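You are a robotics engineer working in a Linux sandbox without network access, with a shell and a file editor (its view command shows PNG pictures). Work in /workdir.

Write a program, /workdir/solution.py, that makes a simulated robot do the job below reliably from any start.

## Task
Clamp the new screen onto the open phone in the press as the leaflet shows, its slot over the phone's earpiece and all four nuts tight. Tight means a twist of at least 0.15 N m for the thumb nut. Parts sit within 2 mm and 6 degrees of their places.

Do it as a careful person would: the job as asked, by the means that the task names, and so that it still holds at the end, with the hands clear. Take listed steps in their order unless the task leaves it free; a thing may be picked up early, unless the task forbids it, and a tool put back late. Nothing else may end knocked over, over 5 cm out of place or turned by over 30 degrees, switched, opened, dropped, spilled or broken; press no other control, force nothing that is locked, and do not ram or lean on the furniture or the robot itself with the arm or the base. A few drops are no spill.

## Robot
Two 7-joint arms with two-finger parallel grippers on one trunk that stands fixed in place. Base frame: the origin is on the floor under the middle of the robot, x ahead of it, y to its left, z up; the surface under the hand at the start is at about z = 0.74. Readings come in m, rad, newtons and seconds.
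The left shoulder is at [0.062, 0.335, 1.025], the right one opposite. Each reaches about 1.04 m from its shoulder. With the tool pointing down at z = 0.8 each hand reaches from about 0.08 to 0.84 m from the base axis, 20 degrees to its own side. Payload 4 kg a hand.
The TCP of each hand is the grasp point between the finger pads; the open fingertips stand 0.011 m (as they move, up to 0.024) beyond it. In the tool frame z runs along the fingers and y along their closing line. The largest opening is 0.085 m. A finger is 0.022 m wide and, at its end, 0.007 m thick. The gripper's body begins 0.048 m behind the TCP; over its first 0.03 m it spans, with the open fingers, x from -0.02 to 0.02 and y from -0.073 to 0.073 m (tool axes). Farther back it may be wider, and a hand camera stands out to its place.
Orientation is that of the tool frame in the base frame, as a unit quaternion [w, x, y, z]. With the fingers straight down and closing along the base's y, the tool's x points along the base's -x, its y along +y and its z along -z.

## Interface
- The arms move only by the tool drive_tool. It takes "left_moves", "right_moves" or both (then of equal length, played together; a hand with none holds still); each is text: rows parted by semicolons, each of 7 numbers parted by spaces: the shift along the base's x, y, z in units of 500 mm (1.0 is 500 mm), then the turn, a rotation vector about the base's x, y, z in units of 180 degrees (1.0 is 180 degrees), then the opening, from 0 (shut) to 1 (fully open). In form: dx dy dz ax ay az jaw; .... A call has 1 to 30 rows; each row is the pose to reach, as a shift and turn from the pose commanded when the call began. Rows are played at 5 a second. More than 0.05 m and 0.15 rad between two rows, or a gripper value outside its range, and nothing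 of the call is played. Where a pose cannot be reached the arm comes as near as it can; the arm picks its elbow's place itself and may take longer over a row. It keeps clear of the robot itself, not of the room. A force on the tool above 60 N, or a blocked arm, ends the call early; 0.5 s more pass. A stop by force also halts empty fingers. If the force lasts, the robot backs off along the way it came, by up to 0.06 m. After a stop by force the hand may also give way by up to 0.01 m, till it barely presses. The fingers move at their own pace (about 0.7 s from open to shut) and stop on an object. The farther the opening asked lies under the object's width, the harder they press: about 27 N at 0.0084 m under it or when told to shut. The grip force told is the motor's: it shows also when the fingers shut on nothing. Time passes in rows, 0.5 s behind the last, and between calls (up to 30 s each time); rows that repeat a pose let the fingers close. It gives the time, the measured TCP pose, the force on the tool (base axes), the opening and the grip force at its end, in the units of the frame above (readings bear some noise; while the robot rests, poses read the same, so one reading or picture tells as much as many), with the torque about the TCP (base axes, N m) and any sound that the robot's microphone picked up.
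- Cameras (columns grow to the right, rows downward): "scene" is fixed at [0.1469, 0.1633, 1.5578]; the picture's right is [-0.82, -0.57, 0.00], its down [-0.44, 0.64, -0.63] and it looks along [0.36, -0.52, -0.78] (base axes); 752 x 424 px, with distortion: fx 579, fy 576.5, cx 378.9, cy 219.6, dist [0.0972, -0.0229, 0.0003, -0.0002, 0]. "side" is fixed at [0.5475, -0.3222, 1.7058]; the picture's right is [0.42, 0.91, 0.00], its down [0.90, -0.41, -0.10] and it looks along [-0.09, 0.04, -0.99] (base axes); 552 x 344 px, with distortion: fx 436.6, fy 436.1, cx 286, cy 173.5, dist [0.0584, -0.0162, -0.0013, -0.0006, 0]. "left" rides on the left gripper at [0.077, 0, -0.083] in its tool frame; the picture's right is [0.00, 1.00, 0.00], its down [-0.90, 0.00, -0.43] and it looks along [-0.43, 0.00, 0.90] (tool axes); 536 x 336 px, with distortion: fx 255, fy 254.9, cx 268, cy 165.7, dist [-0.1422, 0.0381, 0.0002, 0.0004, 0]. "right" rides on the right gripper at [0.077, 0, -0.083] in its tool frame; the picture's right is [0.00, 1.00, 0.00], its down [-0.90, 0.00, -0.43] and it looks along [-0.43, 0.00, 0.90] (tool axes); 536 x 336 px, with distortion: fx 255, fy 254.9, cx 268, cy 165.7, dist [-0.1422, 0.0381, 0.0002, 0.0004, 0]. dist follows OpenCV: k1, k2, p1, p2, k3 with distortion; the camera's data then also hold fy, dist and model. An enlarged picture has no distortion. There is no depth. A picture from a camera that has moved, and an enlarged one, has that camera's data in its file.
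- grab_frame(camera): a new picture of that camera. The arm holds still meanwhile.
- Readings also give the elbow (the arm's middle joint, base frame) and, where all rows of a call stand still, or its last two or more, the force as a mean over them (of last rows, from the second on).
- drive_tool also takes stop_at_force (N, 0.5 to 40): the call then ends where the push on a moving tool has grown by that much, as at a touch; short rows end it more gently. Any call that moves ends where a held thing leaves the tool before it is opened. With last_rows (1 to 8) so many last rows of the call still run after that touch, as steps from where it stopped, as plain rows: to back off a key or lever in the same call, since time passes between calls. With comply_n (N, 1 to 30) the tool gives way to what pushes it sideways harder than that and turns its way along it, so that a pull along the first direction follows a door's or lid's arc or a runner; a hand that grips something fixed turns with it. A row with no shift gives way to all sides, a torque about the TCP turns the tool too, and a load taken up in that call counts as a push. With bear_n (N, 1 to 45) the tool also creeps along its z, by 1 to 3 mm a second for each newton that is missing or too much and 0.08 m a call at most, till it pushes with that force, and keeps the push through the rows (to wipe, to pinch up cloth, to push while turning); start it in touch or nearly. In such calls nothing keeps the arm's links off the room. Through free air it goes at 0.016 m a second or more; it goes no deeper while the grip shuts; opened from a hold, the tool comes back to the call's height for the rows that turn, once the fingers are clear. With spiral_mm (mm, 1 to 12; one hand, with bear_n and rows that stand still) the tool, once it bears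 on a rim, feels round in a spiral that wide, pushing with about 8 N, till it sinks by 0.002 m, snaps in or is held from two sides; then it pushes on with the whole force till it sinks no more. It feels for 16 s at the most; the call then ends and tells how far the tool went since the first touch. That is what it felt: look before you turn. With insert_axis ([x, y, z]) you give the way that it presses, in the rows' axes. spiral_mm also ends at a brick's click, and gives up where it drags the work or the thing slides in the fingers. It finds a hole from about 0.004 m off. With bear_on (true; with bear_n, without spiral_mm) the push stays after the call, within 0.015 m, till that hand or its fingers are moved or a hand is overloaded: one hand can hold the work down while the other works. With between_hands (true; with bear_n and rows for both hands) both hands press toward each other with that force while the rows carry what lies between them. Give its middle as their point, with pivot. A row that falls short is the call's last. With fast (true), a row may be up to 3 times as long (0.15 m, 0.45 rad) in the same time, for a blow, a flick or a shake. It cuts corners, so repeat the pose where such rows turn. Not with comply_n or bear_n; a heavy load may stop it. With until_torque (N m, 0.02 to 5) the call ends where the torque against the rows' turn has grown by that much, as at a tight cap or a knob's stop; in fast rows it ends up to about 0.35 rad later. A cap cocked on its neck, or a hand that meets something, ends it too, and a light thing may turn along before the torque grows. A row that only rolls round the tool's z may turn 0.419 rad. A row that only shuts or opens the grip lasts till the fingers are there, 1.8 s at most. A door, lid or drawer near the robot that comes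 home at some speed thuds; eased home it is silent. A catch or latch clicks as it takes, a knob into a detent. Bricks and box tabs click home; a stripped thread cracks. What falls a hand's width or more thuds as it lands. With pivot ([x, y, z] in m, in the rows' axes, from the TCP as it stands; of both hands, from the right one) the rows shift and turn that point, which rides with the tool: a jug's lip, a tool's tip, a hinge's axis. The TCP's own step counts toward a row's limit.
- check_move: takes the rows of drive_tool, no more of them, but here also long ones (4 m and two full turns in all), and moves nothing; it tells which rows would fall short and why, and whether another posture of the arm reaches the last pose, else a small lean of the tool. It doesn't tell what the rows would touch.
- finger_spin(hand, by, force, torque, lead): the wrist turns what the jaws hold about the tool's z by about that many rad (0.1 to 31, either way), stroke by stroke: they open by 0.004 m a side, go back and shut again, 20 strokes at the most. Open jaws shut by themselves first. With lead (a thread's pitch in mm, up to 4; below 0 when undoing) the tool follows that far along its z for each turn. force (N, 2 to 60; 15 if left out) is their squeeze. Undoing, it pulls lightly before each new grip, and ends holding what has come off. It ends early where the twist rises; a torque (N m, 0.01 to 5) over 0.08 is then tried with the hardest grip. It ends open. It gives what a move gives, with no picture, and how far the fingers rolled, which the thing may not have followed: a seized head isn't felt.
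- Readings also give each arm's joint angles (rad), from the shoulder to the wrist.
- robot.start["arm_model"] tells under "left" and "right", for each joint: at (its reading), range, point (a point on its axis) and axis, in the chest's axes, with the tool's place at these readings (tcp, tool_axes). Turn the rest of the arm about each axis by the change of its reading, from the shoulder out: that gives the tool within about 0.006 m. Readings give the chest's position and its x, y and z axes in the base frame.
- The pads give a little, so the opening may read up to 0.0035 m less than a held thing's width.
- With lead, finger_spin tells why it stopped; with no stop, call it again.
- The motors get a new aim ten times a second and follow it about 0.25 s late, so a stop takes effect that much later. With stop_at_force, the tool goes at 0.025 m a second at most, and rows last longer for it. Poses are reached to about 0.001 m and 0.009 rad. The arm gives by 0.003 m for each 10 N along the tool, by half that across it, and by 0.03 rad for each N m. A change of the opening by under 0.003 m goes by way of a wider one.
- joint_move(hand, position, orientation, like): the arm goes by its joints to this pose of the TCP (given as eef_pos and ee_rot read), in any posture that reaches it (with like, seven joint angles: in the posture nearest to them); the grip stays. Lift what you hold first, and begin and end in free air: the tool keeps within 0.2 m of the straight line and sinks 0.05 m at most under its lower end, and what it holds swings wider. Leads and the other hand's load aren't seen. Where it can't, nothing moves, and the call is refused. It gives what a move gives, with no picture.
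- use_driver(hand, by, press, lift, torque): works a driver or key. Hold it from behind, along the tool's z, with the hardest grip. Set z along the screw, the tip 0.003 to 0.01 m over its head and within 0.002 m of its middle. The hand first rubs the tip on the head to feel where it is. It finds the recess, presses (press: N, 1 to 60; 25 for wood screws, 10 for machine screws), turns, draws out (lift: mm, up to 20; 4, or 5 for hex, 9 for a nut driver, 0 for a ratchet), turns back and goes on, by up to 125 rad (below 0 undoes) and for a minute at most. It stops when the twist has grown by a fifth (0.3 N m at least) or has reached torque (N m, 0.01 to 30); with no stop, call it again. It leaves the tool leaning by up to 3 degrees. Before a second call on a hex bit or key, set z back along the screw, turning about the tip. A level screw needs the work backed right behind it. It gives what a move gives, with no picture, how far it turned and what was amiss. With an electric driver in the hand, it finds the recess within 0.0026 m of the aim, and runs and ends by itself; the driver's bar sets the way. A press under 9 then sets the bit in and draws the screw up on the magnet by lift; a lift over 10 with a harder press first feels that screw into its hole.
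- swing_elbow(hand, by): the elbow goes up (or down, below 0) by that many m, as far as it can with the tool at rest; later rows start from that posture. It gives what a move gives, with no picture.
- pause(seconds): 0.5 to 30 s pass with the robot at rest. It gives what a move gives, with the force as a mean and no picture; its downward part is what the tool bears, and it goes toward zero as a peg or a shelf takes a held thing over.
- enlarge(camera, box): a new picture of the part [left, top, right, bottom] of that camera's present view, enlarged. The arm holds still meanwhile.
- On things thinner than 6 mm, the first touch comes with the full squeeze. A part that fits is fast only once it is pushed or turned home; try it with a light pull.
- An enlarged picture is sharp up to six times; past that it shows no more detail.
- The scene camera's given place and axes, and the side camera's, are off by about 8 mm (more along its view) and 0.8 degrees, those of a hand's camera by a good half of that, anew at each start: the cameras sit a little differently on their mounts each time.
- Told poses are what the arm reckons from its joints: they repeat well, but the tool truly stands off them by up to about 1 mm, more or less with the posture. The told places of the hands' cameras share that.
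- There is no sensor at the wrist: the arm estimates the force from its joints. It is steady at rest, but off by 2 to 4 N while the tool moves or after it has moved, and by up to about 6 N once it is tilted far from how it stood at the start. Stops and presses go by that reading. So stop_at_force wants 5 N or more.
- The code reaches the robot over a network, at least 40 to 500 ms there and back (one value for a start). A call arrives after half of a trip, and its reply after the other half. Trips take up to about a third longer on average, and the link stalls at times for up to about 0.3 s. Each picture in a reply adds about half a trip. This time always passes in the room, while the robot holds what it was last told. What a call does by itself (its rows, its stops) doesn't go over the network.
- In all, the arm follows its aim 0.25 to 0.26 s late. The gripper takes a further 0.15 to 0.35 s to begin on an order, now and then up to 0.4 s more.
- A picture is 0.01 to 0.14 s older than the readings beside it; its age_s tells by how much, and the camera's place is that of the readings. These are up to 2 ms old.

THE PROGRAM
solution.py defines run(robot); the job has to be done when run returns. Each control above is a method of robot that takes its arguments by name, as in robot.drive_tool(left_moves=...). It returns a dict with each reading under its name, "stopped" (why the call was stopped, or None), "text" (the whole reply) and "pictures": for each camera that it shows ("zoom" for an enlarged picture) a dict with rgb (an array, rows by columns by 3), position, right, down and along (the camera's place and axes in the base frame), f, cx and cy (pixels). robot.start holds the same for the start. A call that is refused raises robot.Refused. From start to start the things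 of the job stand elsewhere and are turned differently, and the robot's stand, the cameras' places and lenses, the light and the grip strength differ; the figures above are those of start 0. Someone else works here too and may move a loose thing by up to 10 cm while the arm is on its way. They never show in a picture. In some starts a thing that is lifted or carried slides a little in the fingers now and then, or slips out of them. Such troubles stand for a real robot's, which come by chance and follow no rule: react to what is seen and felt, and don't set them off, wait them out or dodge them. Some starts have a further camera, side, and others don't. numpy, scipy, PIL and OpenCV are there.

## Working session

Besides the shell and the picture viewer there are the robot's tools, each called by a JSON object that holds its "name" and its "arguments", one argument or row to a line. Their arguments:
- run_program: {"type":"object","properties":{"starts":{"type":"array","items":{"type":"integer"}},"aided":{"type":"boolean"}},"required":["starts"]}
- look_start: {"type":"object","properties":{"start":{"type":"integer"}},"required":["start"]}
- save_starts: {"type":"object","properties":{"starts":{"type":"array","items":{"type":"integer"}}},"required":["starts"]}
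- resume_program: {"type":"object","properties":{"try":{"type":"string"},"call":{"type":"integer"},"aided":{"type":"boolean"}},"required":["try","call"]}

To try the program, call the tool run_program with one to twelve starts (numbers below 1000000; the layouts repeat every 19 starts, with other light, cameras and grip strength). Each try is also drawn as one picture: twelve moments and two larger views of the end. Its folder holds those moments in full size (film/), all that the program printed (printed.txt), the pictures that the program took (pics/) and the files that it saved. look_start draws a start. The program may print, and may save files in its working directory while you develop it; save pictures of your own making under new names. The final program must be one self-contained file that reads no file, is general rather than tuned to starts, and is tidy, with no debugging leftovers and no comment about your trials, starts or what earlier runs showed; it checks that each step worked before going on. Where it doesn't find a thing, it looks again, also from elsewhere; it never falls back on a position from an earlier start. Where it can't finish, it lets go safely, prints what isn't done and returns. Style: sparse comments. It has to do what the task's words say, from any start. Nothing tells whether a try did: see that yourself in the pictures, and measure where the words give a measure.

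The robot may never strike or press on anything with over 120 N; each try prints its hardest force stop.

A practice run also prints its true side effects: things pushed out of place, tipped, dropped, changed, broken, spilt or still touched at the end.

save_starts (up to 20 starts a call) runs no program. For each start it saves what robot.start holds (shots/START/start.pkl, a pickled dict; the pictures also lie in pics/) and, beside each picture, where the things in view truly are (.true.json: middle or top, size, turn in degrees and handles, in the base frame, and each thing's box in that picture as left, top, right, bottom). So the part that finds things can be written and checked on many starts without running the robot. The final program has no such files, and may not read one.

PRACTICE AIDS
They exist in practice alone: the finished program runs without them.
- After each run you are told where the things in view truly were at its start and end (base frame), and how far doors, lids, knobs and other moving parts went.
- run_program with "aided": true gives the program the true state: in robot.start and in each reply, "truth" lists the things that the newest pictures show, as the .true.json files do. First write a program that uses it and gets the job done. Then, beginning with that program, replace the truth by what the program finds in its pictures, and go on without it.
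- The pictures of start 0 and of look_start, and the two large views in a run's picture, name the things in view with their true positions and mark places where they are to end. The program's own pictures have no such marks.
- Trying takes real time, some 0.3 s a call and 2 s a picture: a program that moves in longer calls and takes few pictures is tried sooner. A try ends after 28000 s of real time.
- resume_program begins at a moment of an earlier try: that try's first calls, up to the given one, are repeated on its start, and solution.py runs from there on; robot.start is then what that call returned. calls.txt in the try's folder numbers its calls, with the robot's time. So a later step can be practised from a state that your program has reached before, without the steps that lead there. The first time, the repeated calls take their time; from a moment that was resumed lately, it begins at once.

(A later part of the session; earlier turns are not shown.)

```bash
cd /workdir; sed -n 1,440p solution.py
```

```text
"""Clamp a new screen onto an open phone in a four-stud press, with one arm and its hand camera.

Poses are 4x4 matrices. The press frame lies on the plate's top, x toward the leaflet.
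A part's frame lies in the middle of its underside, x along its length, toward the earpiece.
"""
import itertools
from collections import namedtuple

import cv2
import numpy as np
from scipy.ndimage import map_coordinates
from scipy.spatial import ConvexHull
from scipy.spatial.transform import Rotation

MM = 1e-3
TABLE = 0.74
PLATE_HEIGHT = 14 * MM
STUD_X, STUD_Y, STUD_TOP = 34.2 * MM, 42.25 * MM, 34 * MM
GUIDE_TOP = 8.55 * MM
MAX_OPENING = 0.085
LEAST_REACH, REACH, FULL_REACH = 0.27, 0.718, 0.732
WRIST = 0.31
UP = np.array([0.0, 0.0, 1.0])


class Trouble(Exception):
    """A step that cannot be finished."""


def pose(p=(0, 0, 0), turn=(0, 0, 0)):
    T = np.eye(4)
    T[:3, :3] = cv2.Rodrigues(np.asarray(turn, float))[0]
    T[:3, 3] = p
    return T


def flat(x, y, z, yaw=0.0):
    return pose((x, y, z), (0, 0, yaw))


def inv(T):
    out = np.eye(4)
    out[:3, :3] = T[:3, :3].T
    out[:3, 3] = -T[:3, :3].T @ T[:3, 3]
    return out


def apply(T, P):
    return np.asarray(P) @ T[:3, :3].T + T[:3, 3]


def raised(T, dz):
    return pose((0, 0, dz)) @ T


def rotvec(R):
    return Rotation.from_matrix(R[:3, :3]).as_rotvec()


def yaw_of(T):
    return np.arctan2(-T[0, 1], T[1, 1])


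def tilt_of(T):
    return np.arccos(min(1.0, abs(T[2, 2])))


def unit(v):
    return v / (np.linalg.norm(v, axis=-1, keepdims=True) + 1e-12)


def ramp(x, low, high):
    return np.clip((x - low) / (high - low), 0, 1)


def fingertip(opening):
    """How far the fingertips stand beyond the TCP; they swing on parallel links."""
    return np.sqrt(0.05715 ** 2 - (0.03706 - (MAX_OPENING - opening) / 2) ** 2) - 0.0327


DOWN = pose(turn=(0, np.pi, 0))


class View:
    """A picture with its camera; tool is the TCP's pose if the camera rides on the hand."""

    def __init__(self, picture, tool=None, opening=None, mount=np.eye(4)):
        self.rgb = np.ascontiguousarray(picture["rgb"])
        self.size = np.array(self.rgb.shape[1::-1])
        u, _, vt = np.linalg.svd(np.array([picture[k] for k in ("right", "down", "along")], float).T)
        self.told = pose(picture["position"])
        self.told[:3, :3] = u @ vt
        self.T = self.told @ mount
        self.f = np.array([picture["f"], picture.get("fy", picture["f"])], float)
        self.c = np.array([picture["cx"], picture["cy"]], float) - 0.5
        self.dist = np.array(picture.get("dist", np.zeros(5)), float)
        self.gain, self.level = lighting(self.rgb[::2, ::2])
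        self.free = np.ones(self.rgb.shape[:2], np.uint8)
        self.tool = tool
        if tool is not None:
            self.hide_fingers(opening)

    def hide_fingers(self, opening):
        half, tip = opening / 2, fingertip(opening)
        pad = [(0.0115, half - 0.0005, tip), (0.0115, half + 0.008, tip), (0.0115, half + 0.014, tip - 0.012),
               (0.0115, half - 0.0005, tip - 0.038), (0.0115, half + 0.014, tip - 0.038)]
        link = [(0.019, half + 0.006, tip - 0.03), (0.016, half + 0.027, tip - 0.03), (0.02, 0.075, -0.05),
                (0.02, half + 0.002, tip - 0.045), (0.02, 0.012, -0.047)]
        body = [(0.02, 0.0, -0.046), (0.02, 0.075, -0.046), (0.02, 0.0, -0.06)]
        for side, corners in itertools.product((-1, 1), (pad, link, body)):
            P = np.vstack([np.array(corners) * [sx, side, 1] for sx in (-1, 1)])
            uv = np.round(self.project(apply(self.tool, P))).astype(np.int32)
            cv2.fillConvexPoly(self.free, cv2.convexHull(uv), 0)

    def project(self, P):
        v = (np.asarray(P) - self.T[:3, 3]) @ self.T[:3, :3]
        xy = v[..., :2] / np.maximum(v[..., 2:], 1e-3)
        if self.dist.any():
            x, y = xy[..., 0], xy[..., 1]
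            k1, k2, p1, p2 = self.dist[:4]
            r2 = np.minimum(x * x + y * y, 3.0)
            k = 1 + k1 * r2 + k2 * r2 * r2
            xy = np.stack([x * k + 2 * p1 * x * y + p2 * (r2 + 2 * x * x),
                           y * k + p1 * (r2 + 2 * y * y) + 2 * p2 * x * y], -1)
        return np.clip(xy * self.f + self.c, -1e4, 1e4)

    def sees(self, uv, border=2):
        inside = ((uv >= border) & (uv < self.size - 1 - border)).all(-1)
        at = np.clip(np.round(uv), 0, self.size - 1).astype(int)
        return inside & (self.free[at[..., 1], at[..., 0]] > 0)

    def scale(self, point):
        """Pixels per metre at a point."""
        return self.f[0] / np.linalg.norm(point - self.T[:3, 3])


class Map:
    """A view's colour classes laid flat on the xy plane of a frame; rows run along x, columns along y."""

    def __init__(self, view, frame, low, high, cell):
        self.frame, self.cell = frame, cell
        self.x, self.y = np.meshgrid(np.arange(low[0], high[0], cell), np.arange(low[1], high[1], cell), indexing="ij")
        points = apply(frame, np.stack([self.x, self.y, 0 * self.x], -1))
        uv = view.project(points).astype(np.float32)
        blur = max(0.3, 0.4 * cell * view.scale(points.mean((0, 1))))
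        smooth = cv2.GaussianBlur(view.rgb.astype(np.float32), (0, 0), blur)
        self.seen = view.sees(uv)
        rgb = cv2.remap(smooth, uv[..., 0], uv[..., 1], cv2.INTER_LINEAR) * self.seen[..., None]
        self.brightness = rgb.sum(2) + 1
        self.classes = {name: c.astype(np.float32) for name, c in colours(rgb * view.gain, view.level).items()}


MAT_COLOUR = np.array([0.45, 1.0, 1.2])


def colours(rgb, level):
    """Soft colour classes, each from 0 to 1; level is the brightness of the blue mat."""
    h, s, v = cv2.split(cv2.cvtColor(rgb.astype(np.float32) / 255, cv2.COLOR_RGB2HSV))

    def hue(middle, width):
        return ramp(np.abs((h - middle + 180) % 360 - 180), width + 5, width)

    lit, shine = ramp(v, 0.03, 0.08), v / min(level, 0.58)
    glare = ramp(shine, 1.55, 1.75) * ramp(s, 0.45, 0.3)
    return {"blue": hue(197, 17) * ramp(s, 0.3, 0.45),
            "orange": hue(22, 8) * ramp(s, 0.35, 0.55) * lit,
            "red": hue(-4, 15) * ramp(s, 0.25, 0.4) * lit,
            "green": hue(150, 22) * ramp(s, 0.15, 0.3) * lit,
            "gold": np.maximum(hue(45, 13) * np.maximum(ramp(s, 0.37, 0.54), ramp(shine, 1.4, 1.6)) * lit, glare),
            "dark": ramp(v / level, 0.8, 0.45) * lit,
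            "pale": ramp(s, 0.4, 0.25) * ramp(v / level, 0.6, 1.0)}


def lighting(rgb):
    """The channel gains that take out a picture's colour cast, and its brightness, both told by the blue mat."""
    mat = rgb[colours(rgb, 1.0)["blue"] > 0.5]
    if len(mat) < 200:
        return np.ones(3), np.percentile(rgb.max(2), 75) / 255 + 1e-3
    mat = np.median(mat, axis=0) + 1e-3
    gain = np.clip((MAT_COLOUR * mat[1] / mat) ** (0.7, 1, 1), 0.87, 1.15)
    return gain, (gain * mat).max() / 255


def box(x, y, x0, x1, y0, y1, radius=0.0):
    """Signed distance to a rounded rectangle."""
    qx = np.abs(x - (x0 + x1) / 2) - (x1 - x0) / 2 + radius
    qy = np.abs(y - (y0 + y1) / 2) - (y1 - y0) / 2 + radius
    return np.hypot(np.maximum(qx, 0), np.maximum(qy, 0)) + np.minimum(np.maximum(qx, qy), 0) - radius


def band(distance, low, high):
    return (distance > low) & (distance < high)


# Edge samples are rows of: point (mm), tangent, outward direction, the normals of the two faces
# that meet there, and the colour change to expect on the way out (zero for any change).
BRIGHTER, DARKER, ANY = (0.34, 0.33, 0.33), (-0.34, -0.33, -0.33), (0, 0, 0)
REDDER, GREENER, LESS_RED, LESS_ORANGE = (1, 0, 0), (0, 1, 0), (-0.8, 0.4, 0.4), (-0.7, 0, 0.7)


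def samples(point, tangent, out, face_a, face_b, change):
    columns = point, tangent, out, face_a, face_b, change
    return np.stack([np.broadcast_to(np.array(column, float), (len(point), 3)) for column in columns], 1)


def contour(x0, x1, y0, y1, radius=2.0, step=2.5):
    """Points and outward normals around a rounded rectangle."""
    middle, core = np.array([x0 + x1, y0 + y1]) / 2, np.array([x1 - x0, y1 - y0]) / 2 - radius
    points, normals = [], []
    for axis, side in itertools.product((0, 1), (-1, 1)):
        normal, along = side * np.eye(2)[axis], np.eye(2)[1 - axis]
        count = int(2 * core[1 - axis] / step)
        for t in (np.arange(count) + 0.5) / max(count, 1) * 2 - 1:
            points.append(middle + normal * (core[axis] + radius) + along * t * core[1 - axis])
            normals.append(normal)
    count = 4 * int(np.pi / 2 * radius / step + 0.2)
    for angle in (np.arange(count) + 0.5) / max(count, 1) * 2 * np.pi:
        normal = np.array([np.cos(angle), np.sin(angle)])
        points.append(middle + np.sign(normal) * core + radius * normal)
        normals.append(normal)
    return np.array(points), np.array(normals)


def ring(x, y, radius, step):
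    return contour(x - radius, x + radius, y - radius, y + radius, radius, step)


def printed(outline, z, change):
    """An edge in a top face."""
    point, out = np.c_[outline[0], np.full(len(outline[0]), z)], np.c_[outline[1], np.zeros(len(outline[1]))]
    return samples(point, np.cross(UP, out), out, UP, -UP, change)


def rim(outline, z, face, change):
    """An edge between a wall and the top (face 1) or the underside (face -1)."""
    edges = printed(outline, z, change)
    edges[:, 3], edges[:, 4] = face * UP, edges[:, 2]
    edges[:, 2] += face * UP
    return edges


def moved(rows, T):
    edges = np.vstack(rows)
    edges[:, :5] = edges[:, :5] @ T[:3, :3].T
    edges[:, 0] += T[:3, 3]
    return [edges]


def guide_edges():
    profile = np.array([(0, 0), (5, 0), (5, 8.55), (1.8, 8.55), (0, 7.05)])
    rows = []
    for inner, low, high, axes in ((29.55, 48.65, 61.65, [0, 1, 2]), (61.7, 16.5, 29.5, [1, 0, 2])):
        corners = np.c_[np.zeros(5), profile + (inner, 0)]
        sides = np.roll(corners, -1, 0) - corners
        faces = unit(np.cross(sides, (1, 0, 0)))
        block = []
        for i, corner in enumerate(corners):
            along = corner + np.outer(np.linspace(low + 2, high - 2, 8), (1, 0, 0))
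            block.append(samples(along, (1, 0, 0), faces[i - 1] + faces[i], faces[i - 1], faces[i], BRIGHTER))
            for x, end in ((low, (-1, 0, 0)), (high, (1, 0, 0))):
                across = corner + (x, 0, 0) + np.outer((0.3, 0.5, 0.7), sides[i])
                if np.linalg.norm(sides[i]) > 3:
                    block.append(samples(across, unit(sides[i]), faces[i] + end, faces[i], end, BRIGHTER))
        for sx, sy in itertools.product((-1, 1), (-1, 1)):
            mirrored = np.vstack(block)
            mirrored[:, :5] = mirrored[:, :5][..., axes] * (sx, sy, 1)
            rows.append(mirrored)
    return np.vstack(rows)


class Kind:
    """A kind of thing, given in mm.

    face is the height of its colour pattern; pattern(x, y) lists (colour, where it is, where it is not).
    period is its symmetry about z, and tops are (outline, height) of what a finger could land on.
    A loose part also has its count, the height it usually lies at, the width it is gripped at, and
    the fingertips' possible heights over its underside and shifts from its middle, best first.
    """

    def __init__(self, name, size, face, period, edges, pattern, tops, count=0, rest=0, width=0, grips=(), shifts=()):
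        self.name, self.period, self.pattern, self.count = name, period, pattern, count
        self.size, self.face, self.rest, self.width, self.grips, self.shifts = (
            np.array(value) * MM for value in (size, face, rest, width, grips, shifts))
        self.tops = np.vstack([printed(outline, z, ANY)[:, 0] for outline, z in tops]) * MM
        self.edges = np.vstack(edges)
        self.edges[:, 0] *= MM

    def corners(self, T, margin=0.0):
        x, y, z = self.size / (2, 2, 1) + (margin, margin, 0)
        return apply(T, list(itertools.product((-x, x), (-y, y), (0, z))))

    def gaps(self, T, points):
        """How far each point lies outside the outline at T."""
        x, y, _ = apply(inv(T), points).T
        return box(x, y, *np.outer(self.size[:2] / 2, (-1, 1)).ravel(), min(0.01, self.size[:2].min() / 2))


def press_pattern(x, y):
    plate = box(x, y, -77.7, 77.7, -61.75, 61.75, 6)
    guides = np.minimum(box(abs(x), abs(y), 48.6, 61.6, 29.5, 34.5), box(abs(x), abs(y), 61.7, 66.7, 16.5, 29.5))
    return [("blue", band(plate, 5, 13), band(plate, -20, -1)), ("dark", guides < 1, band(guides, 5, 12))]


def pad_pattern(x, y):
    body = box(x, y, -61, 61, -29, 29, 7.7)
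    return [("orange", band(body, -12, 0), band(body, 0, 8))]


BATTERY, SHIELD, CHIP = (-40.8, 16.7, -17.7, 22.06), (24.9, 44.4, -0.16, 20.0), (26.35, 40.76, -19.84, -3.26)
BOARDS = (-55.1, -44.3, -22.1, 22.1), (20.35, 55.2, -23.2, 23.2)
DISPLAY, SLOT, STRIP = (-48.2, 45.8, -24.4, 24.4), (51.4, 53.4, -7.3, 7.3), (-27, 27, -8, 8)


def phone_pattern(x, y):
    battery, shield, chip = (box(x, y, *b) < 0 for b in (BATTERY, SHIELD, CHIP))
    boards = ((box(x, y, *BOARDS[0]) < 0) | (box(x, y, *BOARDS[1]) < 0)) & ~shield & ~chip
    body = box(x, y, -61, 61, -29, 29, 7)
    return [("green", boards, battery | shield | band(body, -3, 4)),
            ("dark", battery | chip, shield | band(body, -4, 0))]


def screen_pattern(x, y):
    display = box(x, y, *DISPLAY)
    bezel = (box(x, y, -59.65, 59.65, -27.5, 27.5, 6) < 0) & (display > 0)
    return [("dark", band(display, -8, 0), bezel), ("pale", bezel, band(display, -8, 0))]


def bar_pattern(x, y):
    body = np.minimum(box(x, y, -33, 33, -9, 9), np.hypot(abs(x) - 42.2, y) - 10.6)
    return [("red", body < 0, band(body, 1, 8))]


def strip_pattern(x, y):
    (_, body, around), strip = bar_pattern(x, y)[0], box(x, y, *STRIP)
    return [("red", body & (strip > 2), around | (strip < 0)), ("dark", strip < 0, around)]


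def flank_pattern(x, y):
    flank = box(x, y, -52, 52, -5, 5)
    return [("red", flank < 0, band(flank, 3, 12))]


def nut_pattern(x, y):
    r = np.hypot(x, y)
    return [("gold", band(r, 4.5, 11.5), band(r, 14, 20) | (r < 2.5))]


def wheel_pattern(x, y):
    return [("gold", box(x, y, -4, 4, -9, 9) < 0, band(np.hypot(x, y), 16, 20))]


def nut_edges():
    """The edges of the nut's knurled disc and of the hub under it."""
    rows = [rim(ring(0, 0, 12.33, 1.5), z, face, ANY) for z, face in ((13, 1), (4, -1))]
    for radius, z, face, change in ((12.33, 13, 1, ANY), (3.36, 13, 1, REDDER), (12.33, 4, -1, ANY), (6.9, 0, -1, ANY),
                                    (4.4, 0, -1, REDDER)):
        rows.append(printed(ring(0, 0, radius, 0.3 + radius / 20), z, change))
        rows[-1][:, 3:5] = face * UP, 0 * UP
    return rows


def bar_eye(side):
    points, normals = ring(side * 42.2, 0, 10.55, 1.2)
    outer = side * normals[:, 0] > -0.5
    return points[outer], normals[outer]


EYES, HOLES = [bar_eye(side) for side in (-1, 1)], [ring(x, 0, 3.33, 1.0) for x in (-42.2, 42.2)]
FLANKS = [(np.c_[np.linspace(-30, 30, 24), np.full(24, side * 9.0)], np.tile((0.0, side), (24, 1))) for side in (-1, 1)]


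def bar_silhouette():
    """The edges that outline the bar's body from any side, about its middle."""
    rows = [rim(outline, 5 * face, face, LESS_RED) for outline in EYES + FLANKS for face in (-1, 1)]
    for side, angle in itertools.product((-1, 1), range(-100, 101, 10)):
        out, before, after = (side * flat(0, 0, 0, np.radians(angle + d))[:3, 0] for d in (0, -5, 5))
        line = (side * 42.2, 0, 0) + 10.55 * out + np.outer(np.linspace(-4, 4, 12), UP)
        rows.append(samples(line, UP, out, before, after, LESS_RED))
    return rows


def press_tops():
    tops = [(contour(-77.7, 77.7, -61.75, 61.75, 5.8, 1), 0)]
    tops += [(contour(d - 77.7, 77.7 - d, d - 61.75, 61.75 - d, 2, 8), -2) for d in (7, 14, 21, 28)]
    for sx, sy in itertools.product((-1, 1), (-1, 1)):
        tops.append((ring(sx * STUD_X / MM, sy * STUD_Y / MM, 3, 1), STUD_TOP / MM))
        for x0, x1, y0, y1 in ((48.6, 61.6, 29.5, 34.5), (61.7, 66.7, 16.5, 29.5)):
            tops.append((contour(*sorted((sx * x0, sx * x1)), *sorted((sy * y0, sy * y1)), 0.1, 1), 8.55))
    return tops


CASE = contour(-61, 61, -29, 29, 7.7)
PRESS = Kind("press", (155.4, 123.5, 0), 4, np.pi,
             [guide_edges(), rim(contour(-77.7, 77.7, -61.75, 61.75, 5.8, 4), 0, 1, (-1, 0, 0))], press_pattern,
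             press_tops())
PAD = Kind("pad", (122, 58, 4), 4, np.pi, [rim(CASE, 4, 1, LESS_ORANGE), rim(CASE, 0, -1, LESS_ORANGE)], pad_pattern,
           [(CASE, 4)], count=1, rest=-1, width=58, grips=(-1, 0.5), shifts=(0, 5, -5, 10, -10))
PHONE = Kind("phone", (122, 58, 8.7), 7.2, 2 * np.pi,
             [printed(contour(*b), 7.2, change) for b, change in
              ((BATTERY, BRIGHTER), (SHIELD, DARKER), (CHIP, GREENER), (BOARDS[0], REDDER), (BOARDS[1], REDDER))],
             phone_pattern, [(CASE, 8.7)],
             count=1, rest=-12, width=58, grips=(1.5, 3, 4.5), shifts=(0, 5, -5, 10, -10, 14, -14))
SCREEN = Kind("screen", (119.3, 55, 2.3), 2.3, 2 * np.pi,
              [printed(outline, 2.3, BRIGHTER) for outline in
               (contour(*DISPLAY, 1.0), contour(*SLOT, 1.0, 0.6), ring(52.4, -14.5, 2.1, 0.7))],
              screen_pattern, [(contour(-59.65, 59.65, -27.5, 27.5, 6), 2.3)],
              count=1, rest=-1, width=55, grips=(-1.5, 0.3), shifts=(0, 5, -5, 10, -10, 14, -14))
BAR_TOPS = [(outline, 12) for outline in (contour(-42, 42, -9, 9), ring(-42.2, 0, 10.6, 1), ring(42.2, 0, 10.6, 1))]
BAR = Kind("bar", (105.6, 21.2, 12), 12, np.pi,
           [printed(edge, 12, LESS_RED) for edge in EYES + FLANKS] + [printed(hole, 12, REDDER) for hole in HOLES],
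           bar_pattern, BAR_TOPS, count=2, rest=-12, width=18, grips=(2, 4.5, 7), shifts=(0, 6, -6, 12, -12, 18, -18))
NUT = Kind("nut", (24.6, 24.6, 13), 13, 0, nut_edges(), nut_pattern, [(ring(0, 0, 12.3, 1), 13)],
           count=4, rest=-12, width=24.4, grips=(2.5, 5, 7.5), shifts=(0, 2, -2, 4, -4))
FLATS = PAD, PHONE, SCREEN
RAILS = np.array(list(itertools.product(range(-45, 46, 3), (-17, -13, 13, 17), [0]))) * MM
PARTS = FLATS + (BAR, NUT)

# A fallen nut may lie hub up, or stand on its edge with the hub toward x. DISC is the height of its disc's middle.
HUB_UP = Kind("nut", (24.6, 24.6, 13), 10, 0, moved(nut_edges(), pose((0, 0, 13), (np.pi, 0, 0))), nut_pattern,
              [(ring(0, 0, 12.3, 1), 13)], rest=-12, width=24.4, grips=(2.5, 5), shifts=(0, 2, -2, 4, -4))
ON_EDGE = Kind("nut", (17, 24.6, 24.6), 21, 2 * np.pi, moved(nut_edges(), pose((8.5, 0, 12.3), (0, -np.pi / 2, 0))),
               wheel_pattern, [(contour(-4.5, 8.5, -12.3, 12.3), 24.6)],
               rest=-12, width=24.4, grips=(8,), shifts=(0, 4, -4))
DISC = {NUT: 8.5 * MM, HUB_UP: 4.5 * MM, ON_EDGE: 12.3 * MM}

# A fallen bar may lie with its black strip up, or on its side with the strip toward -y.
STRIP_UP = Kind("bar", (105.6, 21.2, 12), 10, np.pi,
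                [printed(eye, 10, LESS_RED) for eye in EYES] + [printed(contour(*STRIP), 12, REDDER)],
                strip_pattern, BAR_TOPS, rest=-12, width=18, grips=(1.5, 3.5, 5.5), shifts=BAR.shifts / MM)
ON_SIDE = Kind("bar", (105.6, 12, 21.2), 19, np.pi, moved(bar_silhouette(), pose((0, 0, 10.6), (-np.pi / 2, 0, 0))),
               flank_pattern, [(contour(-52.8, 52.8, -6, 6), 21.2)],
               rest=-12, width=12, grips=(7, 10, 13), shifts=BAR.shifts / MM)
RIGHTED = {HUB_UP: ON_EDGE, ON_EDGE: NUT, STRIP_UP: BAR, ON_SIDE: BAR}


NARROW = 1.5, 1.5, 0.8, 0.6


def match(chart, kind, count=1):
    """The best places of a kind's pattern in a map, as (score, pose)."""
```

```bash
cd /workdir; sed -n 440,945p solution.py
```

```text
    """The best places of a kind's pattern in a map, as (score, pose)."""
    n = int((np.hypot(*kind.size[:2]) / 2 + 10 * MM) / chart.cell)
    u, v = np.mgrid[-n:n + 1, -n:n + 1] * chart.cell / MM
    best = np.full(chart.seen.shape, -1.0, np.float32)
    turned = np.zeros_like(best)
    for yaw in np.arange(0, kind.period or 1e-3, np.radians(5)):
        c, s = np.cos(yaw), np.sin(yaw)
        layers = kind.pattern(c * u + s * v, c * v - s * u)
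        score = sum(cv2.filter2D(chart.classes[name], -1, (on / on.sum() - off / off.sum()).astype(np.float32),
                                 borderType=cv2.BORDER_CONSTANT) for name, on, off in layers) / len(layers)
        turned[score > best] = yaw
        best = np.maximum(best, score)
    peaks = []
    for _ in range(count):
        i, j = np.unravel_index(best.argmax(), best.shape)
        peaks.append((float(best[i, j]), chart.frame @ flat(chart.x[i, j], chart.y[i, j], -kind.face, turned[i, j])))
        cv2.circle(best, (int(j), int(i)), int(0.8 * kind.size[1] / chart.cell), -1.0, -1)
    return peaks


def likeness(view, kind, T):
    """How well the colours at T fit the kind's pattern, marked down where too little of it shows."""
    half = kind.size[:2] / 2 + 8 * MM
    chart = Map(view, T @ pose((0, 0, kind.face)), -half, half, MM)
    scores = []
    for name, on, off in kind.pattern(chart.x / MM, chart.y / MM):
        inside, outside = (chart.classes[name][zone & chart.seen].sum() / max((zone & chart.seen).sum(), 1)
                           for zone in (on, off))
        scores.append((inside - outside) * ramp(chart.seen[on].mean(), 0.45, 0.75))
    return np.mean(scores)


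def find_edges(view, kind, T, span):
    """Looks across each visible model edge. Gives the edges, what was found, the normals and which are real."""
    edges = kind.edges
    toward = apply(inv(T), view.T[:3, 3]) - edges[:, 0]
    edges = edges[((edges[:, 3] * toward).sum(1) > 0) != ((edges[:, 4] * toward).sum(1) > 0)]
    edges = edges[view.sees(view.project(apply(T, edges[:, 0])), 3)]
    point, change = edges[:, 0], edges[:, 5]
    uv, ahead, out = (view.project(apply(T, point + 1e-4 * d)) for d in (0, edges[:, 1], edges[:, 2]))
    normal = unit(ahead - uv)[:, ::-1] * (1, -1)
    normal *= np.sign(((out - uv) * normal).sum(1, keepdims=True))
    scale = view.scale(T[:3, 3])
    stride = max(0.5, 0.1 * MM * scale)
    n = int(max(1.5, span * scale) / stride) + 2
    offsets = np.arange(-n, n + 1) * stride
    if not hasattr(view, "smooth"):
        view.smooth = cv2.split(cv2.GaussianBlur(view.rgb.astype(np.float32), (0, 0), 1.4 * stride))
    at = uv[:, None] + offsets[:, None] * normal[:, None]
    profile = np.stack([map_coordinates(c, [at[..., 1], at[..., 0]], order=1, mode="nearest") for c in view.smooth], -1)
    step = profile[:, 2:] - profile[:, :-2]
    directed, plain = (step * change[:, None]).sum(2), np.linalg.norm(step, axis=2) / 1.7
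    response = np.where(change.any(1, keepdims=True), directed, plain)
    k, rows = response[:, 1:-1].argmax(1) + 1, np.arange(len(point))
    before, peak, after = response[rows, k - 1], response[rows, k], response[rows, k + 1]
    shift = offsets[k + 1] + 0.5 * stride * (before - after) / np.minimum(before - 2 * peak + after, -1e-6)
    return edges, uv + shift[:, None] * normal, normal, (peak > 3.5) & (peak >= before) & (peak >= after)


def fit(kind, views, T, slack, spans=(4, 2.5, 1.5, 0.8, 0.6), seen=None):
    """Fits a kind's edges to views, starting from T, which is trusted to slack (mm and degrees, own axes).

    Gives the pose and the share of edges that agree with it, lengthwise or crosswise, whichever is less.
    Where seen tells the pose that each view's camera alone sees, the camera's seat on the hand is
    fitted too, and given as a third result.
    """
    sigma = np.r_[np.array(slack[:3]) * MM, np.radians(slack[3:]), ([8 * MM] * 3 + [0.015] * 3) * bool(seen)]

    def state(x):
        for view in views if seen else ():
            view.T = view.told @ pose(x[6:9], x[9:])
        return T @ pose(x[:3], x[3:6])

    def residuals(x):
        now = state(x)
        return np.concatenate([((view.project(apply(now, edges[ok, 0])) - uv[ok]) * normal[ok]).sum(1) / pixel
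                               for view, pixel, (edges, uv, normal, ok) in zip(views, pixels, found)])

    x = np.zeros(len(sigma))
    pixels = [max(1.0, 0.25 * MM * view.scale(T[:3, 3])) for view in views]
    for turn, span in enumerate(spans):
        now = state(x)
        found = [find_edges(view, kind, view.T @ seen[i] if seen and not turn else now, span * MM)
                 for i, view in enumerate(views)]
        edges, real = (np.concatenate([f[i] for f in found]) for i in (0, 3))
        if real.sum() < 15:
            return (T, 0.0) + (np.eye(4),) * bool(seen)
        for _ in range(3):
            r = residuals(x)
            J = np.stack([(residuals(x + d) - r) / 1e-6 for d in 1e-6 * np.eye(len(x))], 1) * sigma
            weight = 1 / (1 + (r / max(0.3, 3 * np.median(np.abs(r)))) ** 2)
            x -= sigma * np.linalg.solve(J.T @ (J * weight[:, None]) + np.eye(len(x)), J.T @ (weight * r) + x / sigma)
    real[real] = np.abs(residuals(x)) < 1.0
    crosswise = np.abs(edges[:, 1, 1]) > 0.7
    agree = min(real[group].sum() / max(group.sum(), 12) for group in (crosswise, ~crosswise))
    return (state(x), agree) + ((pose(x[6:9], x[9:]),) if seen else ())


def refit(kind, view, T, slack):
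    """A fit from a good guess, which looks wider only if the nearest edges don't agree."""
    near = fit(kind, [view], T, slack, NARROW)
    return near if near[1] > 0.85 else max(near, fit(kind, [view], T, slack), key=lambda found: found[1])


def levelled(kind, T):
    """T without a tilt that is too small to be real; a nut always counts as lying level."""
    if kind not in DISC and tilt_of(T) > np.radians(2 if kind is SCREEN else 3):
        return T
    middle = DISC.get(kind, 0) * UP
    return flat(*apply(T, middle) - middle, yaw_of(T))


def at_rest(view, kind, T, plate, supports):
    """The pose on T's line of sight in which a part would lie: as usual, or a bar leaning on what is under it."""
    eye, face = view.T[:3, 3], apply(T, kind.face * UP)
    along, slopes = np.linspace(-0.045, 0.045, 19), np.linspace(-0.4, 0.4, 81)
    height, slope = plate + kind.rest, 0.0
    for _ in range(3):
        top = flat(*eye + (face - eye) * (height + kind.face - eye[2]) / (face[2] - eye[2]), yaw_of(T))
        rest = top @ pose(turn=(0, -slope, 0)) @ pose(-kind.face * UP)
        if kind.name == BAR.name:
            points = apply(rest, np.outer(along, (1, 0, 0)))
            ground = np.max([np.where(other.gaps(P, points) < 0, P[2, 3] + other.size[2], plate + kind.rest)
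                             for other, P in supports], axis=0)
            height, slope = min(zip((ground - np.outer(slopes, along)).max(1), slopes))
    return rest


def recognise(view, kind, T, plate, supports, expected):
    """How surely a part lies near T, and its pose: at rest if that fits about as well as any."""
    count = 2 if kind is SCREEN else 12 if kind is ON_EDGE else 1
    guesses = [T @ flat(0, 0, 0, 2 * np.pi * k / count) for k in range(count)]
    T, agree = max((fit(kind, [view], guess, (4, 4, 4, 2, 2, 4)) for guess in guesses), key=lambda found: found[1])
    if agree < 0.3:
        return 0.0, T
    resting = fit(kind, [view], at_rest(view, kind, T, plate, supports), (3, 3, 0.01, 0.01, 0.01, 3), (2, 1, 0.6))
    if resting[1] > agree - (0.25 if kind in (STRIP_UP, ON_SIDE) else 0.1) or T[2, 3] < plate - PLATE_HEIGHT - 0.002:
        T, agree = resting[0], max(agree, resting[1])
    return agree * max(likeness(view, kind, T), 0.6 * (expected and agree > 0.75)), levelled(kind, T)


def fit_tilted(kind, view, T):
    """A fit from a good guess; a thin part is also tried as leaning to either side."""
    best = refit(kind, view, T, (3, 3, 2, 1, 1, 3))
    for roll in (0.07, -0.07, 0.2, -0.2):
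        if kind in (PAD, SCREEN) and best[1] < 0.93:
            leaning = fit(kind, [view], flat(*T[:3, 3], yaw_of(T)) @ pose(turn=(roll, 0, 0)), (3, 3, 6, 4, 1, 3))
            best = leaning if leaning[1] > best[1] + 0.06 else best
    return best


def which_way_up(view, kind, T, agree):
    """Tries a level nut's fit the other way up too; the upright one counts only if it is clearly better."""
    other = HUB_UP if kind is NUT else NUT
    turned, also = fit(other, [view], T @ pose((DISC[kind] - DISC[other]) * UP), (3, 3, 3, 3, 3, 10), NARROW)
    return max((agree, kind, T), (also, other, turned), key=lambda found: found[0] + 0.04 * (found[1] is HUB_UP))


def identify_nut(view, middle):
    """How the nut with its disc near that point lies, seen from close by: (agreement, kind, pose)."""
    around, wide = np.arange(12) * np.pi / 6, (4, 2.5) + NARROW
    guesses = ([(kind, (0, 0, 0), lift * MM, spans) for lift in (0, -3.5, 3.5) for spans in (wide, NARROW)
                for kind in (NUT, HUB_UP)]
               + [(NUT, (0.4 * np.cos(a), 0.4 * np.sin(a), 0), 0, wide) for a in around[::2]]
               + [(ON_EDGE, (0, 0, a), 0, wide) for a in around])
    best = 0.0, None, None
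    for kind, turn, lift, spans in guesses:
        guess = pose(middle + lift * UP, turn) @ pose(-DISC[kind] * UP)
        T, agree = fit(kind, [view], guess, (3, 3, 3, 3, 3, 10), spans)
        found = (agree, kind, T) if kind is ON_EDGE or agree < 0.4 else which_way_up(view, kind, T, agree)
        best = found if found[0] > best[0] + 0.03 else best
        if best[0] > 0.85:
            break
    return best


def identify(view, kind, T):
    """How the part near T lies, seen from close by: (agreement, kind, pose). A bar's black strip tells its way up."""
    if kind in DISC:
        return identify_nut(view, apply(T, DISC[kind] * UP))
    T, agree = fit_tilted(kind, view, T)
    if kind.name != BAR.name:
        return agree, kind, T
    top = Map(view, T @ pose(kind.face * UP), (-0.025, -0.00825), (0.025, 0.0085), 0.5 * MM)
    if kind is ON_SIDE:
        # Unlike a shadow, the strip ends sharply, 2 mm from the body.
        shade = np.log(top.brightness)
        right, left = (abs(np.median(shade[:, beyond] - shade[:, on])) for beyond, on in ((0, 4), (-1, -5)))
        return agree, kind, T @ flat(0, 0, 0, np.pi * (left > right))
    form = STRIP_UP if top.classes["dark"].sum() > 2 * top.classes["red"].sum() else BAR
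    return agree, form, T @ pose((kind.face - form.face) * UP)


def hand_hull(opening):
    """Outer points of the fingers (the first eight), the gripper's body and the camera, in the tool frame."""
    half, tip = opening / 2, fingertip(opening)
    points = [(0.011, half + 0.008, tip), (-0.011, half + 0.008, tip), (0.017, half + 0.028, tip - 0.035),
              (-0.017, half + 0.028, tip - 0.035), (0.02, 0.06 + 0.3 * half, -0.06), (-0.02, 0.06 + 0.3 * half, -0.06),
              (0.105, 0.02, -0.078), (0.075, 0.02, -0.066), (0.092, 0.047, -0.122), (-0.06, 0.022, -0.075)]
    return np.array([(x, side * y, z) for x, y, z in points for side in (-1, 1)])


class Bench:
    """The press, the wall on its right, the leaflet leaning behind it and the box to the left of that."""

    def __init__(self, frame):
        self.frame = frame
        self.wall, self.leaflet, self.left, self.front = -0.243, 0.115, 0.255, -0.195

    def at(self, x, y, z, yaw=0.0):
        return self.frame @ flat(x, y, z, yaw)

    def height(self, T):
        return T[2, 3] - self.frame[2, 3]

    def clearance(self, points):
        x, y, z = apply(inv(self.frame), points).T
        z = z + PLATE_HEIGHT
        leaflet = 0.777 * (self.leaflet - x) + 0.63 * z
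        crate = np.max([self.leaflet - 0.01 - x, self.left + 0.015 - y, z - 0.08], axis=0)
        return np.min([y - self.wall, leaflet, crate], axis=0)

    def inset(self, points):
        """How far the points lie within the work area."""
        x, y, _ = apply(inv(self.frame), points).T
        return np.min([self.clearance(points), x - self.front, self.left - y])


class Arm:
    def __init__(self, robot, side):
        start = robot.start
        self.robot, self.side, self.reply = robot, side, start
        self.model = {k: np.array(v) for k, v in start["arm_model"][side].items()}
        self.chest = pose(start["chest position"])
        self.chest[:3, :3] = np.array(start["chest axes"]).T
        self.shoulder = apply(self.chest, self.model["point"][1])
        self.aim, self.jaw = self.tool, min(self.opening, MAX_OPENING)
        self.lens = View(start["pictures"][side])
        self.camera, self.mount = inv(self.tool) @ self.lens.told, np.eye(4)
        self.bench, self.load = None, np.zeros((0, 3))

    def read(self, name):
        return np.array(self.reply[self.side + "_" + name])

    @property
    def tool(self):
        return pose(self.read("eef_pos"), Rotation.from_quat(np.roll(self.read("ee_rot"), -1)).as_rotvec())

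    @property
    def opening(self):
        return float(self.read("opening"))

    @property
    def tips(self):
        """The height of the fingertips' lowest corner."""
        return apply(self.tool, hand_hull(self.opening)[:4])[:, 2].min()

    @property
    def lowest(self):
        """The height of the lowest corner of the hand and its load."""
        return apply(self.tool, np.vstack([hand_hull(self.opening), self.load]))[:, 2].min()

    @property
    def grips(self):
        return self.read("grasp_force") > 5

    def heading(self, point):
        return np.arctan2(*(point - self.shoulder)[1::-1])

    def stretch(self, T):
        return np.linalg.norm(apply(T, (0, 0, -WRIST)) - self.shoulder)

    def forward(self, joints):
        """The tool's pose, and each joint's point and axis."""
        T, points, axes = self.chest, [], []
        for point, axis, angle in zip(self.model["point"], unit(self.model["axis"]), joints - self.model["at"]):
            points.append(apply(T, point))
            axes.append(T[:3, :3] @ axis)
            T = T @ pose(point, axis * angle) @ pose(-point)
        tool = pose(self.model["tcp"])
        tool[:3, :3] = self.model["tool_axes"].T
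        return T @ tool, np.array(points), np.array(axes)

    def follow(self, joints, T, movable=1):
        """The joint angles for T that need the least motion from these, as the arm takes them in rows; or None."""
        for _ in range(40):
            now, points, axes = self.forward(joints)
            error = np.r_[T[:3, 3] - now[:3, 3], 0.3 * rotvec(T @ inv(now))]
            if np.abs(error).max() < 1e-4:
                return joints
            J = np.r_[np.cross(axes, now[:3, 3] - points).T, 0.3 * axes.T] * movable
            change = J.T @ np.linalg.solve(J @ J.T + 1e-5 * np.eye(6), error)
            joints = joints + change * min(1, 0.3 / np.abs(change).max())
            joints[3] = max(joints[3], 0.05)
        return None

    def solve(self, T, swing):
        """Joint angles for T with the elbow up, and swung inward by that angle; or None."""
        sign = np.sign(self.model["axis"][0][2])
        heading = self.heading(apply(T, (0, 0, -WRIST))) - yaw_of(self.chest)
        roll = (yaw_of(T) - yaw_of(self.chest) - heading) % (2 * np.pi) - np.pi
        guess = np.array([sign * heading + swing, 0.7, swing, 1.4, 0, 1.0, sign * roll])
        joints = self.follow(guess, T, np.arange(7) != 2)
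        return None if joints is None else np.r_[joints[:6], (joints[6] + np.pi) % (2 * np.pi) - np.pi]

    def allows(self, joints):
        """Whether these are joint angles within their ranges and with the elbow off the wall."""
        low, high = self.model["range"].T
        if joints is None or (joints < low + 0.07).any() or (joints > high - 0.07).any():
            return False
        elbow = self.forward(joints)[1][3]
        return self.bench is None or apply(inv(self.bench.frame), elbow)[1] > self.bench.wall + 0.13

    def margins(self, joints, opening=None):
        """The room from hand, load, wrist and elbow to the bench's surroundings, and their lowest height."""
        tool, points, _ = self.forward(joints)
        hull = apply(tool, np.vstack([hand_hull(opening or self.jaw), self.load]))
        if self.bench is None:
            return 1.0, hull[:, 2].min()
        links = apply(inv(self.bench.frame), points[[3, 5]])[:, 1] - self.bench.wall - (0.11, 0.06)
        return min(self.bench.clearance(hull).min(), links.min()), hull[:, 2].min()

    def posture(self, T):
        """Allowed joint angles for T, or None."""
        if self.stretch(T) > FULL_REACH:
            return None
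        return next(filter(self.allows, (self.solve(T, swing) for swing in (0.3, 0.6, 0.9, 0.0, 1.2))), None)

    def within_reach(self, T, pivot, reach=REACH - 0.005):
        """T, leaning about the pivot toward the shoulder as far as the arm needs."""
        axis = unit(np.cross(UP, self.shoulder - pivot))
        for lean in np.radians(np.arange(46)):
            leaning = pose(pivot, axis * lean) @ pose(-pivot) @ T
            if self.stretch(leaning) < reach:
                break
        return leaning

    def route(self, goal):
        """Postures that lead to the goal, if any; with a detour where the direct way sags or nears the wall."""
        start = self.read("joint angles")
        middle = (start + goal) / 2
        enough = np.min([self.margins(start), self.margins(goal), (0.015, TABLE + 0.09)], axis=0)
        detours = sorted(itertools.product((0, 0.2, -0.2, 0.45, -0.45, 0.8, -0.8), (0, 0.02, 0.05, 0.12, 0.25)),
                         key=lambda d: abs(d[0]) + 3 * d[1])
        best = np.inf, None
        for turn, lift in detours:
            route = [middle + np.r_[turn, -lift * np.sign(middle[1]), np.zeros(5)], goal][not (turn or lift):]
            path = np.vstack([np.linspace(a, b, 9) for a, b in zip([start] + route, route)])
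            lack = (enough - np.min([self.margins(joints) for joints in path], axis=0)).max()
            best = min(best, (lack, route), key=lambda option: option[0])
            if lack < 0.002:
                break
        return best[1] if best[0] < 0.015 else []

    def travel(self, T):
        """Goes to T by the joints. False if there is no clear way or the arm was stopped."""
        goal = self.posture(T)
        route = [] if goal is None else self.route(goal)
        for joints in route:
            P = T if joints is goal else self.forward(joints)[0]
            rotation = np.roll(Rotation.from_matrix(P[:3, :3]).as_quat(), 1)
            try:
                self.reply = self.robot.joint_move(hand=self.side, position=P[:3, 3].tolist(),
                                                   orientation=rotation.tolist(), like=joints.tolist())
            except self.robot.Refused:
                return False
            self.aim = self.tool if self.reply["stopped"] else P
            if self.reply["stopped"]:
                return False
        return bool(route)

    def drive(self, poses, **options):
        """Plays one row for each pose. False if the call was stopped."""
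        start = self.aim
        rows = [np.r_[(P[:3, 3] - start[:3, 3]) / 0.5, rotvec(P @ inv(start)) / np.pi, self.jaw / MAX_OPENING]
                for P in poses]
        text = ";".join(" ".join("%.6f" % value for value in row) for row in rows)
        self.reply = self.robot.drive_tool(**{self.side + "_moves": text}, **options)
        stop = self.reply["stopped"] or ""
        self.aim = self.tool if stop or "bear_n" in options else poses[-1]
        if "row's line" in stop:
            way = unit(poses[-1][:3, 3] - start[:3, 3])
            self.aim = pose(start[:3, 3] + way * (way @ (self.tool - start)[:3, 3]), rotvec(poses[-1]))
        return not stop

    def go(self, T, step=0.02, hold=0, **options):
        shift, turn = (T - self.aim)[:3, 3], rotvec(T @ inv(self.aim))
        count = int(np.clip(np.ceil(max(np.linalg.norm(shift) / step, np.linalg.norm(turn) / 0.1)), 1, 30 - hold))
        base = pose(turn=rotvec(self.aim))
        poses = [pose(self.aim[:3, 3] + shift * t, turn * t) @ base for t in np.arange(1, count + 1) / count]
        return self.drive(poses + [T] * hold, **options)

    def set_jaw(self, opening, hold=1):
        self.jaw = float(np.clip(opening, 0, MAX_OPENING))
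        return self.go(self.aim, hold=hold)

    def settle(self, T, arm_length=0.0, tolerance=0.5 * MM):
        """Goes to T, and approaches it anew while the joints' play leaves the tool too far off."""
        done = self.go(T, hold=1)
        for angle in (0, 3, 1.5, 4.5, 0.7):
            error = np.linalg.norm((self.tool - T)[:2, 3]) + arm_length * abs(rotvec(self.tool @ inv(T))[2])
            if not done or error < tolerance:
                break
            aside = pose(T[:3, 3] + np.array([np.cos(angle), np.sin(angle), 2]) * 2 * MM, (0, 0, 0.03 * np.cos(angle)))
            done = self.drive([aside @ pose(turn=rotvec(T))] * 2 + [T] * 2)
        return done

    def feel_down(self, distance, force=6.0, step=1.2 * MM):
        """Lowers the tool until it touches. True if it did."""
        return not self.go(raised(self.aim, -distance), step, stop_at_force=force)

    def look(self, points=None):
        """The hand camera's picture, enlarged to take in the points."""
        if points is None:
            picture = self.robot.grab_frame(camera=self.side)["pictures"][self.side]
        else:
            self.lens.T = self.tool @ self.camera @ self.mount
            uv, size = self.lens.project(points), self.lens.size
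            half = size / 2 * np.clip(((np.ptp(uv, axis=0) + 16) / size).max(), 0.2, 0.98)
            middle = np.clip((uv.min(0) + uv.max(0)) / 2, half, size - half)
            corners = [int(v) for v in np.r_[middle - half, middle + half]]
            picture = self.robot.enlarge(camera=self.side, box=corners)["pictures"]["zoom"]
        return View(picture, self.tool, self.opening, self.mount)


def spot_press(view, middle=(0.5, 0.0), span=(0.7, 0.95), cell=3 * MM, heights=(0,)):
    """The press in a view, facing away from the robot, with its score."""
    charts = (Map(view, flat(0, 0, TABLE + PLATE_HEIGHT + PRESS.face + height), np.subtract(middle, span),
                  np.add(middle, span), cell) for height in heights)
    score, T = max((match(chart, PRESS)[0] for chart in charts), key=lambda found: found[0])
    return score, T @ flat(0, 0, 0, np.pi * (T[:2, 0] @ T[:2, 3] < 0))


def find_press(robot, arms):
    """Looks in the start's pictures first, then from other places with each hand."""
    by_side = {arm.side: arm for arm in arms}
    views = [View(picture, by_side[name].tool, by_side[name].opening) if name in by_side else View(picture)
             for name, picture in robot.start["pictures"].items()]
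    score, T = max((spot_press(view) for view in views), key=lambda found: found[0])
    for (x, y), arm in itertools.product(((0.4, 0.25), (0.55, 0.3), (0.4, 0.08), (0.3, 0.3)), arms):
        if score > 0.5:
            break
        arm.go(pose((x, y * np.sign(arm.shoulder[1]), 1.1)) @ pose(turn=rotvec(arm.aim)), 0.04)
        views = [arm.look(), View(robot.grab_frame(camera="scene")["pictures"]["scene"])]
        score, T = max((spot_press(view) for view in views), key=lambda found: found[0])
    if score <= 0.5:
        raise Trouble("the press is nowhere to be seen")
    return T


def park(idle, working, bench):
    """Draws the idle hand back to its own shoulder if it is near the other arm's way."""
    zone = [bench.at(x, y, 0)[:2, 3] for x in (-0.2, 0.1) for y in (-0.17, 0.05, 0.27)]
    way = np.vstack([np.linspace(working.shoulder[:2], point, 12) for point in zone])
    place = np.array([0.27, 1.02 * idle.shoulder[1], max(1.08, idle.tool[2, 3])])
    room, room_there = (np.linalg.norm(way - point[:2], axis=1).min() for point in (idle.tool[:3, 3], place))
    if room > min(0.4, room_there) or bench.clearance([place])[0] < 0.14 and room > 0.2:
        return
    yaw = yaw_of(idle.tool) + idle.heading(place) - idle.heading(idle.tool[:3, 3])
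    if not any(idle.travel(flat(*place, yaw + turn) @ DOWN) for turn in (0, 1, -1)) and room < 0.2:
        raise Trouble("the idle arm can't get out of the way")


def calibrate(arm, bench):
    """Finds the press and the camera's true seat together, from views all around and a touch."""
    heading = arm.heading(bench.frame[:3, 3])
    side = np.sign((yaw_of(arm.tool) - heading + np.pi) % (2 * np.pi) - np.pi) or 1.0
    views, seen, slack = [], [], (15, 15, 0.1, 0.05, 0.05, 4)
    for height, turn, aside in ((0.17, 0.7, 0), (0.09, 1.6, 0.05), (0.09, 2.9, -0.06), (0.09, 3.4, 0.06),
                                (0.09, 4.7, -0.05)):
        x, y, z = bench.frame[:3, 3]
        T = flat(x, y, z + height, heading + side * turn) @ DOWN @ pose((0, aside, 0))
        if not arm.travel(arm.within_reach(T, T[:3, 3])):
            continue
        view = arm.look(PRESS.corners(bench.frame, 0.005 if seen else 0.04))
        score, T = spot_press(view, (x, y), (0.17, 0.17), 1.5 * MM, (0,) if seen else (0, -0.011, 0.011))
        T, agree = fit(PRESS, [view], T, (5, 5, 8, 1.5, 1.5, 4), (4, 3, 2, 1))
        if score > 0.4 and agree > 0.3:
            views.append(view)
            seen.append(inv(view.T) @ T)
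            bench.frame, _, arm.mount = fit(PRESS, views, flat(*T[:2, 3], z, yaw_of(T)), slack, (1.5, 1.5, 1), seen)
    if len(views) < 3:
        raise Trouble("the press is not seen well enough")
    if not arm.travel(bench.at(0, 0, 0.06, np.pi) @ DOWN):
        raise Trouble("the arm has no way to the press")
    arm.set_jaw(0.02)
    arm.go(bench.at(0, 0, 0.012 + fingertip(0.02), np.pi) @ DOWN)
    if not arm.feel_down(0.024):
        raise Trouble("the press's plate is not where it was seen")
    bench.frame[2, 3] = arm.tips
    arm.go(bench.at(0, 0, 0.075, np.pi) @ DOWN)
    bench.frame, agree, arm.mount = fit(PRESS, views, bench.frame, slack, (1.5, 1.5, 1, 0.7, 0.6), seen)
    if agree < 0.4:
        raise Trouble("the press is not seen well enough")


def gaze(arm, point, distance, yaw):
    """Brings the hand camera to look at a point from that far, turned as near to yaw as there is room."""
    for turn in (0, 0.6, -0.6, 1.3, -1.3, 2.0, -2.0):
        T = flat(0, 0, 0, yaw + turn) @ DOWN
        T[:3, 3] = point - apply(T @ arm.camera, (0, -0.12 * distance, distance))
        T = arm.within_reach(T, point)
        joints = arm.posture(T)
        if joints is not None and arm.margins(joints, MAX_OPENING)[0] > 0.01 and arm.travel(T):
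            return arm.jaw == MAX_OPENING or arm.set_jaw(MAX_OPENING)
    return False
```

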